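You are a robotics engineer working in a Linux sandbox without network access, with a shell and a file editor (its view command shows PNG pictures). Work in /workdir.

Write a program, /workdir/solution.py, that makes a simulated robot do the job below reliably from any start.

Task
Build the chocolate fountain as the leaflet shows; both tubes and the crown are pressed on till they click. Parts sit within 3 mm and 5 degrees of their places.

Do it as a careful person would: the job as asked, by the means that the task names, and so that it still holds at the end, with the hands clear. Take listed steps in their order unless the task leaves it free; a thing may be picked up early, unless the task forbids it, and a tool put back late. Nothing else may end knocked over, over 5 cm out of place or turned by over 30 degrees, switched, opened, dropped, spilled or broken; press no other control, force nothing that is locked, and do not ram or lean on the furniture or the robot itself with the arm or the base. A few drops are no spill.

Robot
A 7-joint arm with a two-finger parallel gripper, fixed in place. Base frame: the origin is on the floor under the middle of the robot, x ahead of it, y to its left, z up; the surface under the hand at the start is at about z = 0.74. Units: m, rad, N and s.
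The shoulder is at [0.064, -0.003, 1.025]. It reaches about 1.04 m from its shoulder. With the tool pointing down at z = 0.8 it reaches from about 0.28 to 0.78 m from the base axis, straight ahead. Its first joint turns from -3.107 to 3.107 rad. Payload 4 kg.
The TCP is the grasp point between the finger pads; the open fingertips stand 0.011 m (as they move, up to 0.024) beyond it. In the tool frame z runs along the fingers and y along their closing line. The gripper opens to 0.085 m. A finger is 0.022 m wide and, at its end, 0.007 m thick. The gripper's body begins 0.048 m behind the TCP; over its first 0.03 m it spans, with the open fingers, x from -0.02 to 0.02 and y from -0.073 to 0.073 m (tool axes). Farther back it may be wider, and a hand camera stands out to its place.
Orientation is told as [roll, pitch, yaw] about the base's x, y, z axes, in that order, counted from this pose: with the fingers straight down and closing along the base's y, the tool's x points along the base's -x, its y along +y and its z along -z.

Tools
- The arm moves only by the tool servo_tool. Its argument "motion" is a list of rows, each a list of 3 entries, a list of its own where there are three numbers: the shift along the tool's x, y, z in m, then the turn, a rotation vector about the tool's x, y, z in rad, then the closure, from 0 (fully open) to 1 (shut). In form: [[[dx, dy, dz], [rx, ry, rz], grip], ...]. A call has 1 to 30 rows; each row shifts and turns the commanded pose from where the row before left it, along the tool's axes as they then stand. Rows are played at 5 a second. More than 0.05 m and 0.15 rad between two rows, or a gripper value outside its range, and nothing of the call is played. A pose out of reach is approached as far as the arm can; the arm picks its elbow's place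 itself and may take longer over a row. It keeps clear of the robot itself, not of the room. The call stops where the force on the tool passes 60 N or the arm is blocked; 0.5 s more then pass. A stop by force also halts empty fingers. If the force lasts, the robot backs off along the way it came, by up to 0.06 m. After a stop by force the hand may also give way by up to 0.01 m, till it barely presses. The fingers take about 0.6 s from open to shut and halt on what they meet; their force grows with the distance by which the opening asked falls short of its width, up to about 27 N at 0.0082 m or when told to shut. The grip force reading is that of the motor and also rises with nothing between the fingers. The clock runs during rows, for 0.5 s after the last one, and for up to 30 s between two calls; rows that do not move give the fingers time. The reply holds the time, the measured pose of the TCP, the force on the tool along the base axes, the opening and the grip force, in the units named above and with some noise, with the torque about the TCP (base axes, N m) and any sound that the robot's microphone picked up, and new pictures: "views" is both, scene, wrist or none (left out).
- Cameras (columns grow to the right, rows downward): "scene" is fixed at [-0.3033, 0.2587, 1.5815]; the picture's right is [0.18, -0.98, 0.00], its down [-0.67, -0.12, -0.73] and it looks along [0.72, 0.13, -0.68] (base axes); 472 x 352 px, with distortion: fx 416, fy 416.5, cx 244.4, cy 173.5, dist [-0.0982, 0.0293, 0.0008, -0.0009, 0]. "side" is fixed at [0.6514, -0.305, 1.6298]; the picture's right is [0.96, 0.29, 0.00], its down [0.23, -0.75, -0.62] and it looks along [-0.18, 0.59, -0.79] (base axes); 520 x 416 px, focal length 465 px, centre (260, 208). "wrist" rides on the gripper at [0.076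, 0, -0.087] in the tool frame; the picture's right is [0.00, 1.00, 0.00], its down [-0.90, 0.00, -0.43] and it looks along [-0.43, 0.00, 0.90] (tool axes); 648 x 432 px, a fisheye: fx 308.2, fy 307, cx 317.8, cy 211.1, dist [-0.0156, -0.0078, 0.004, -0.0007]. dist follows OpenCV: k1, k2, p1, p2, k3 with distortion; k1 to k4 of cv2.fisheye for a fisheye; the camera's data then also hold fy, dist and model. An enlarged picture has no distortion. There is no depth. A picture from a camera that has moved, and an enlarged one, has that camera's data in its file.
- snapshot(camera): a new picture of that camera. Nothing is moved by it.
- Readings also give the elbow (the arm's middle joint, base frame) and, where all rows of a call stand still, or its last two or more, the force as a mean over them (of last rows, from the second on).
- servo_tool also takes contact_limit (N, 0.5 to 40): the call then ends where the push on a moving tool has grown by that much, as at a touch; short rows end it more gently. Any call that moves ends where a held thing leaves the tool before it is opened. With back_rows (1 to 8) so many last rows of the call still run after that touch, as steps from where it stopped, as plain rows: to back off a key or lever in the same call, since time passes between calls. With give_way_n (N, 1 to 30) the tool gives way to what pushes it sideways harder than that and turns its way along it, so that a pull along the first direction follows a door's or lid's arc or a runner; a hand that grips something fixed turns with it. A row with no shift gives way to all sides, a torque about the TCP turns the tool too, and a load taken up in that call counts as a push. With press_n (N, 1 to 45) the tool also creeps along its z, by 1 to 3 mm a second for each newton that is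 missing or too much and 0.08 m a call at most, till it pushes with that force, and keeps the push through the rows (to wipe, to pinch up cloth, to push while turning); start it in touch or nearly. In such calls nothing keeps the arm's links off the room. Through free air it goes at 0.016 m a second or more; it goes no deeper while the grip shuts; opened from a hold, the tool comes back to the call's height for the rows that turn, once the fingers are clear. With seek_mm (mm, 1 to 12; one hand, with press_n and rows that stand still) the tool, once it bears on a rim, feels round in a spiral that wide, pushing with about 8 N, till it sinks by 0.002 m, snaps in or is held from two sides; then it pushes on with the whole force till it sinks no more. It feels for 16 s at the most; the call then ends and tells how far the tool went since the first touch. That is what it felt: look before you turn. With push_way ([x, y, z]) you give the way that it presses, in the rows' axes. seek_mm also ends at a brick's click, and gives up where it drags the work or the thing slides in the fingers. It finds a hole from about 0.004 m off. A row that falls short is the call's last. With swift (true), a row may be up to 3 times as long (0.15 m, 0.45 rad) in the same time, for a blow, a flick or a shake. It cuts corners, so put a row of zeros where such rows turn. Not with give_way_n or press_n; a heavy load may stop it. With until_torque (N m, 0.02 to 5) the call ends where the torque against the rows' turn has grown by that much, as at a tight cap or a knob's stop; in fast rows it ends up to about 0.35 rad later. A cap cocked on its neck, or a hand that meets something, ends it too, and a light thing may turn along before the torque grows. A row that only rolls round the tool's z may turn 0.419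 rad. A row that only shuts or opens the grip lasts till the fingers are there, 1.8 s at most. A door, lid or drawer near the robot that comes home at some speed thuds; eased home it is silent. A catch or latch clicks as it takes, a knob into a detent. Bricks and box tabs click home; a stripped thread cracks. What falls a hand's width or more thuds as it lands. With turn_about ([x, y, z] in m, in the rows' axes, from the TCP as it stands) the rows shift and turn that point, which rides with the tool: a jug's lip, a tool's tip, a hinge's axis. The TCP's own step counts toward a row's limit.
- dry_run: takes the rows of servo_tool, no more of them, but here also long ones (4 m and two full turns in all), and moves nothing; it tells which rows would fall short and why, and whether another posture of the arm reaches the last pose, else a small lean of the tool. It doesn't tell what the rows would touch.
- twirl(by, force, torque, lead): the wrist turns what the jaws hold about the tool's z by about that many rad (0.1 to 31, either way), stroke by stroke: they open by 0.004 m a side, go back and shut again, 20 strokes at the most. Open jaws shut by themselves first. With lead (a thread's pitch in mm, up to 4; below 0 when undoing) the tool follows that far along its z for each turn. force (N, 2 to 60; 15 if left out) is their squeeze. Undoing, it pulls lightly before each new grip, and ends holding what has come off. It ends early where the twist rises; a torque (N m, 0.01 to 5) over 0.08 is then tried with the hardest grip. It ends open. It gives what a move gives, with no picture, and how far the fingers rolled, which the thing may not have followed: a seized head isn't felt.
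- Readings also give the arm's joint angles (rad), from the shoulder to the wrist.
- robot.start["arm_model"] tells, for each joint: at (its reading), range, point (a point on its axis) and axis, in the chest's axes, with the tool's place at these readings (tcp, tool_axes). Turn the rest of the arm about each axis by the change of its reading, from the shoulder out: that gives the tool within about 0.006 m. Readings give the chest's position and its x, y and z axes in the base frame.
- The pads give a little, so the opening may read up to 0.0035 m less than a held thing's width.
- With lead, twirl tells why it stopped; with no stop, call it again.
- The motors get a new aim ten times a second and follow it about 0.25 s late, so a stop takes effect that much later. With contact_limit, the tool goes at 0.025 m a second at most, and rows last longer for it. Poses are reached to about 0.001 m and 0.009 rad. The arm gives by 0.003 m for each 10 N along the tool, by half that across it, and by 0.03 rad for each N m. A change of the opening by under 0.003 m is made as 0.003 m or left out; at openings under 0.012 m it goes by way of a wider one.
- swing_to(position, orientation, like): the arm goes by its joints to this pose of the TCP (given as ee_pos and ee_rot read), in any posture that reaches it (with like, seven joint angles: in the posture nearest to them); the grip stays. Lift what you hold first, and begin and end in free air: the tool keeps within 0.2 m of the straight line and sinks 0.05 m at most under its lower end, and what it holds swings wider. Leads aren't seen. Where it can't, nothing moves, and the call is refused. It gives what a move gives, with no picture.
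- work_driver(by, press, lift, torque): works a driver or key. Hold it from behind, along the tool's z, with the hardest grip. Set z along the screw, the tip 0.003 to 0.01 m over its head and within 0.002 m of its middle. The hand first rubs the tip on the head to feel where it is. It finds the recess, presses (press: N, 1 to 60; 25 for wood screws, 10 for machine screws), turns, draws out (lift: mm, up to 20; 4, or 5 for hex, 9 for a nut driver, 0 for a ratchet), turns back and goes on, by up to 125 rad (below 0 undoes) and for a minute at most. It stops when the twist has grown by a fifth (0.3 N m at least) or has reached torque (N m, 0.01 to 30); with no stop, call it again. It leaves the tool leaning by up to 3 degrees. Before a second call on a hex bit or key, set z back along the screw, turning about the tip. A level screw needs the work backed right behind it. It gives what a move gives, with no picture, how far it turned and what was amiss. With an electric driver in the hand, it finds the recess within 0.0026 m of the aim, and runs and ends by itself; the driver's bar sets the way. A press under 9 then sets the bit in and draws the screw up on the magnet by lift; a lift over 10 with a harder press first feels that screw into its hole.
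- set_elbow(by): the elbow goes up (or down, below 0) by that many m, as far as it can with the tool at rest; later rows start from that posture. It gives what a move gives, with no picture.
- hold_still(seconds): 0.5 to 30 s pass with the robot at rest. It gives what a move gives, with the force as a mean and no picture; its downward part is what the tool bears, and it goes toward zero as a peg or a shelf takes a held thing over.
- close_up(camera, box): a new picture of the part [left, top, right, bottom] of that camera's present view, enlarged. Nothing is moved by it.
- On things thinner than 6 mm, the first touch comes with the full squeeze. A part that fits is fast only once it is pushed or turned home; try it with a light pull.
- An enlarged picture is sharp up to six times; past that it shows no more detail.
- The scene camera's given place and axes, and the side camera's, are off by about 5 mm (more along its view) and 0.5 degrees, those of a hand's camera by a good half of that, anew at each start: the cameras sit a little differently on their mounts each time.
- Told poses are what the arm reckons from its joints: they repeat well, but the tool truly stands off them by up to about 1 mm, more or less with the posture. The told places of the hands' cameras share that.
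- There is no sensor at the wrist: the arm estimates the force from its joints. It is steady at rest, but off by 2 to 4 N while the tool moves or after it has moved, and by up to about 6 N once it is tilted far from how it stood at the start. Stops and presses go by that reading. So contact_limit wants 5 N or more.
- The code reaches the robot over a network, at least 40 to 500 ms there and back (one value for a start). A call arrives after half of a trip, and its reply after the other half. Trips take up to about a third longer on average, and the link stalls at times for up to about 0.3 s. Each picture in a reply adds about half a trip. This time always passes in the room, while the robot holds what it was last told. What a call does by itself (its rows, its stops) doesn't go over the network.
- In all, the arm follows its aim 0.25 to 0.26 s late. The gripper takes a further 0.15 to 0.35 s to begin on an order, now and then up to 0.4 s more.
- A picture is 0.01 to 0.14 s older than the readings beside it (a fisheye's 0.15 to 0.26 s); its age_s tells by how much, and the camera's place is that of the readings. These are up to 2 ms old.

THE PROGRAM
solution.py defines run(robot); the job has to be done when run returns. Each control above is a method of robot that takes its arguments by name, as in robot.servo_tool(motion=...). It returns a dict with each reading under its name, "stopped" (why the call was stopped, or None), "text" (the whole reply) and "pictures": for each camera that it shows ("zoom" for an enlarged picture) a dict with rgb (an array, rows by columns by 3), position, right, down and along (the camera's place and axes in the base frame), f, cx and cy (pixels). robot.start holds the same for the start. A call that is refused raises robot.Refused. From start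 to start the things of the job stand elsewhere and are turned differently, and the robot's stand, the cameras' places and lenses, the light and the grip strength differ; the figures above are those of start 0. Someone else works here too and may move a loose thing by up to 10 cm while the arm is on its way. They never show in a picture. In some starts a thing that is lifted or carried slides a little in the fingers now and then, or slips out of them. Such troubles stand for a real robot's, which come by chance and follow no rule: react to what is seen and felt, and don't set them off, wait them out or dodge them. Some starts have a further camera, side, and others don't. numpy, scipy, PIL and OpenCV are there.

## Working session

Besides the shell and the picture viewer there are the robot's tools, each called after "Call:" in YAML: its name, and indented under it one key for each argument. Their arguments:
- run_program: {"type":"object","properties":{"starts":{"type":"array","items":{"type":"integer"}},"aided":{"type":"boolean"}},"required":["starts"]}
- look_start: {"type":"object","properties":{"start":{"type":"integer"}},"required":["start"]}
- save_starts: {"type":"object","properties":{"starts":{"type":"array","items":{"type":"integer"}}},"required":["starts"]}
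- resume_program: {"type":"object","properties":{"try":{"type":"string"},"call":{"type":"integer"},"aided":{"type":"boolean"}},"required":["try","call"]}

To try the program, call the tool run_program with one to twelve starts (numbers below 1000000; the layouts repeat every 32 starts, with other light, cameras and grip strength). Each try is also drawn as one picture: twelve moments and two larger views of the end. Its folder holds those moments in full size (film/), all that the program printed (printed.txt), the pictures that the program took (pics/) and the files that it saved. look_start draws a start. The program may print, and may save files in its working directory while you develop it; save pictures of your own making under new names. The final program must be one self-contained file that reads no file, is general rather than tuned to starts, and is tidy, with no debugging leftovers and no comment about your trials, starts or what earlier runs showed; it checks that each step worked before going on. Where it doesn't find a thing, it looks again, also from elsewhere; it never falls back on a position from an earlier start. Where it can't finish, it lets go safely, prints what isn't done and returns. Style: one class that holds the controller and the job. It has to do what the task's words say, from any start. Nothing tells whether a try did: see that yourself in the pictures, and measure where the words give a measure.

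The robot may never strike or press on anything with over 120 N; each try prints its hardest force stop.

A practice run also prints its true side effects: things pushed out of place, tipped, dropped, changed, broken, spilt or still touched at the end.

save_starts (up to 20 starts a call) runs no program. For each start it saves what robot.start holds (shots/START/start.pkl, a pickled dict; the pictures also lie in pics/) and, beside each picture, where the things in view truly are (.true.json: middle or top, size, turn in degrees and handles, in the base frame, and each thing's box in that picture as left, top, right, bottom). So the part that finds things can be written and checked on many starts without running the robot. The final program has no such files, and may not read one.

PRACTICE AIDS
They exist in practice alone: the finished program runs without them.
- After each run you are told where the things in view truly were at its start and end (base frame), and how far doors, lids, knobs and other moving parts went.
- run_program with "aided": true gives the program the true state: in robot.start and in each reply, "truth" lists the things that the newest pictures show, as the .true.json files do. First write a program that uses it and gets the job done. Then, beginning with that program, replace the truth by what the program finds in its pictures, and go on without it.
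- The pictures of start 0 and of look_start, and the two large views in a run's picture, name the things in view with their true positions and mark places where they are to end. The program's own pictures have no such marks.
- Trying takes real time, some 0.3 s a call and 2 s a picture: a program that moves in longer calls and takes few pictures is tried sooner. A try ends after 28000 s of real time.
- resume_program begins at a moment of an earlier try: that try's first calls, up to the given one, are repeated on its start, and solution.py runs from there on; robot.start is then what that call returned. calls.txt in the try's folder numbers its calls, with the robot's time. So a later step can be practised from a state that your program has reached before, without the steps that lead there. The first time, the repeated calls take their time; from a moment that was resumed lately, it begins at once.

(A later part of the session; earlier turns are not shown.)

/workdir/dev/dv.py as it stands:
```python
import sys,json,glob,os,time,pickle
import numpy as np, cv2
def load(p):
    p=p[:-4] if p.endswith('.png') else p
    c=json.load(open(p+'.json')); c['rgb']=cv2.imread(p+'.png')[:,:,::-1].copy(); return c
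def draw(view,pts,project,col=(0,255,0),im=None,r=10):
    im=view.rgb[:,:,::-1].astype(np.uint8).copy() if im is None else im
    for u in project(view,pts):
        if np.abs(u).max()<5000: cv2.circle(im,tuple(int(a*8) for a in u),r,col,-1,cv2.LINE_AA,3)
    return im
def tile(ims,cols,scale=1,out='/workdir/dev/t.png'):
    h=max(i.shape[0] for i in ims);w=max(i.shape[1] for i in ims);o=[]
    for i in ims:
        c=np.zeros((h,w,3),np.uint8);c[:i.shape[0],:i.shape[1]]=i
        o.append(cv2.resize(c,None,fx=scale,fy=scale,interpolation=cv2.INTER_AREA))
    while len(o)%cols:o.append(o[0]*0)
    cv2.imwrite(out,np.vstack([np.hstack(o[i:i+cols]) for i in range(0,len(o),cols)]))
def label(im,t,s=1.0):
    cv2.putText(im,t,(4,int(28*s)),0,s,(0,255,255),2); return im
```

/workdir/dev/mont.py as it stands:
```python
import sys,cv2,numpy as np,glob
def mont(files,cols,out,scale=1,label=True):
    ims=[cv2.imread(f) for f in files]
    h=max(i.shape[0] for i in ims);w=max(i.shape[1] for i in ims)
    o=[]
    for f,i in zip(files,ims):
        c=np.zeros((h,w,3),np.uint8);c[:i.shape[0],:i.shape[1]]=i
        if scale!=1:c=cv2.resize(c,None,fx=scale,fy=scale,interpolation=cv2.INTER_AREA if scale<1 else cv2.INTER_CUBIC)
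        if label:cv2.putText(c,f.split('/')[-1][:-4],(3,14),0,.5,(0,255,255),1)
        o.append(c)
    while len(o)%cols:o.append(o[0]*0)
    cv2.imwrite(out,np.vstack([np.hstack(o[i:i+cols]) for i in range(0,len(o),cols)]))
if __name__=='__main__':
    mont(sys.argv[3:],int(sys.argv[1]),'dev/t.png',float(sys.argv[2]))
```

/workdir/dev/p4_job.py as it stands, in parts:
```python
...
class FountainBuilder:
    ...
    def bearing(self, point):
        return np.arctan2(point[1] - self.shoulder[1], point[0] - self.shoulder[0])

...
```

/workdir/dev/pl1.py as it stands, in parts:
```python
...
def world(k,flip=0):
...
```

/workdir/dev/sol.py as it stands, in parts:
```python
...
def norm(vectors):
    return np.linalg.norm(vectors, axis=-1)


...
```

View /workdir/dev/t.png

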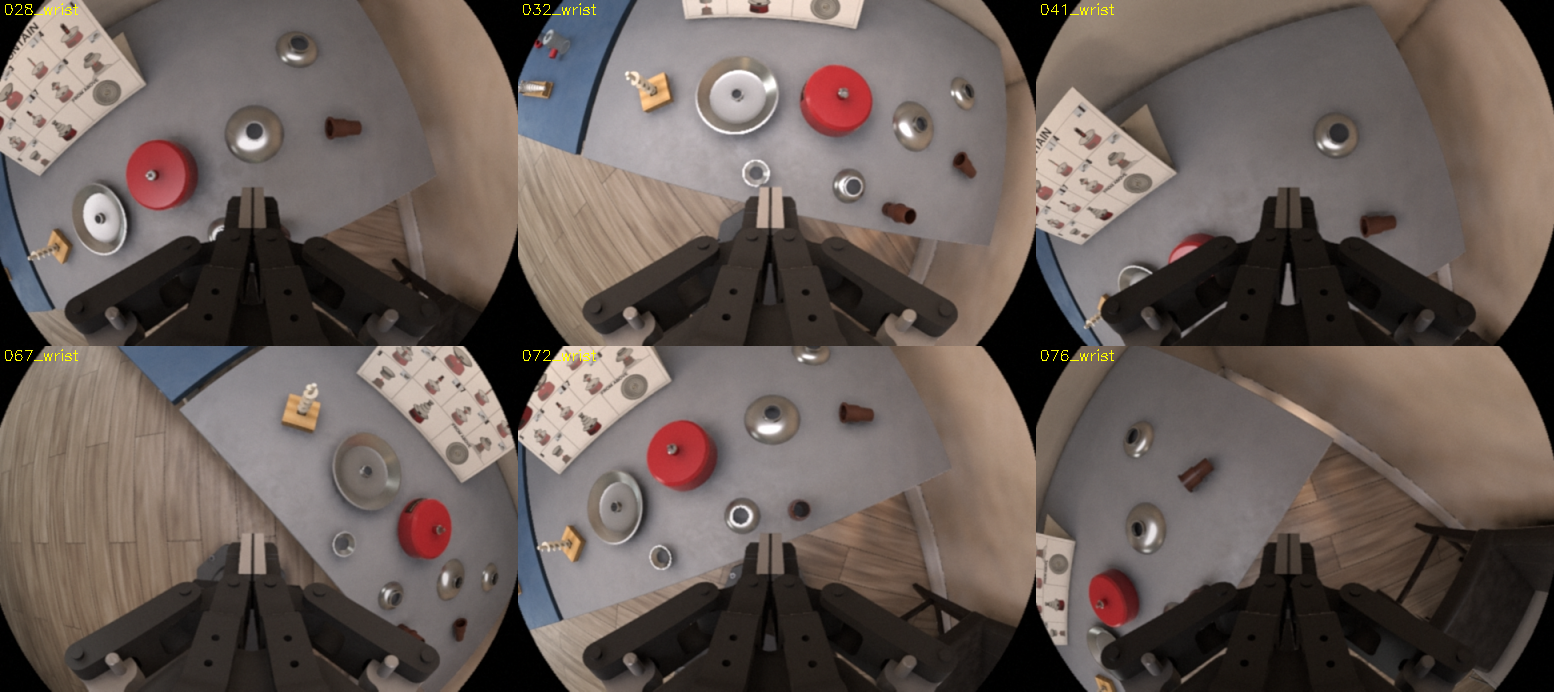

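```bash
cd /workdir/runs/015_start0 && python ../../dev/mont.py 4 0.6 ov_276* ov_294* ov_300* ov_314* ov_328* ov_348* ov_364* ov_383* ov_396* ov_403* ov_372* ov_292* 2>/dev/null || (cd /workdir && python dev/mont.py 4 0.6 runs/015_start0/ov_{276,294,300,314,328,348,364,383,396,403,372,292}*); cd /workdir && python dev/mont.py 4 0.6 runs/015_start0/ov_{276,294,300,314,328,348,364,383,396,403,372,292}*; python - <<'E'
import sys; sys.path.insert(0,'/workdir/dev'); sys.argv=['x']
from pl1 import *
R=[]
for k in range(32):
    b=world(k); h=b.bearing(b.places['base'][:3,3]); h0=b.heading
    R+=[(np.degrees(b.bearing(p[:3,3])-h),norm(p[:2,3]-b.shoulder[:2]),n) for n,p in b.places.items() if n not in('leaflet','base')]
    print('%.0f/%.0f/%.2f'%(np.degrees(h0),np.degrees(h),norm(b.places['base'][:2,3]-b.shoulder[:2])),end=' ')
A=np.array([r[:2] for r in R]); print()
print(np.histogram2d(A[:,1],A[:,0],[np.arange(.2,1.05,.1),np.arange(-75,76,15)])[0].astype(int))
E
```

```text
58/43/0.54 64/37/0.55 68/54/0.62 71/42/0.66 99/48/0.52 35/42/0.52 13/49/0.54 20/52/0.41 5/48/0.48 61/43/0.60 29/57/0.60 8/57/0.61 3/47/0.55 27/47/0.57 54/43/0.46 47/2/0.52 80/63/0.65 65/37/0.64 75/39/0.34 29/42/0.67 74/41/0.63 22/41/0.60 63/42/0.52 18/58/0.49 29/60/0.53 98/49/0.63 25/42/0.60 65/43/0.47 41/56/0.46 39/43/0.54 43/40/0.49 46/12/0.45 
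[[ 0  0  0  1  0  0  1  0  0  0]
 [ 0  1  4  9  9  6  4  1  0  0]
 [ 0  3  8 12  7  7  8  2  1  0]
 [ 0  1 12 25  3  0 17 21  2  0]
 [ 1  3 12 15  7  0 16 33  0  0]
 [ 0  0  7 12  3  2  2  4  0  0]
 [ 0  0  1  5  0  0  0  0  0  0]
 [ 0  0  0  0  0  0  0  0  0  0]]
```

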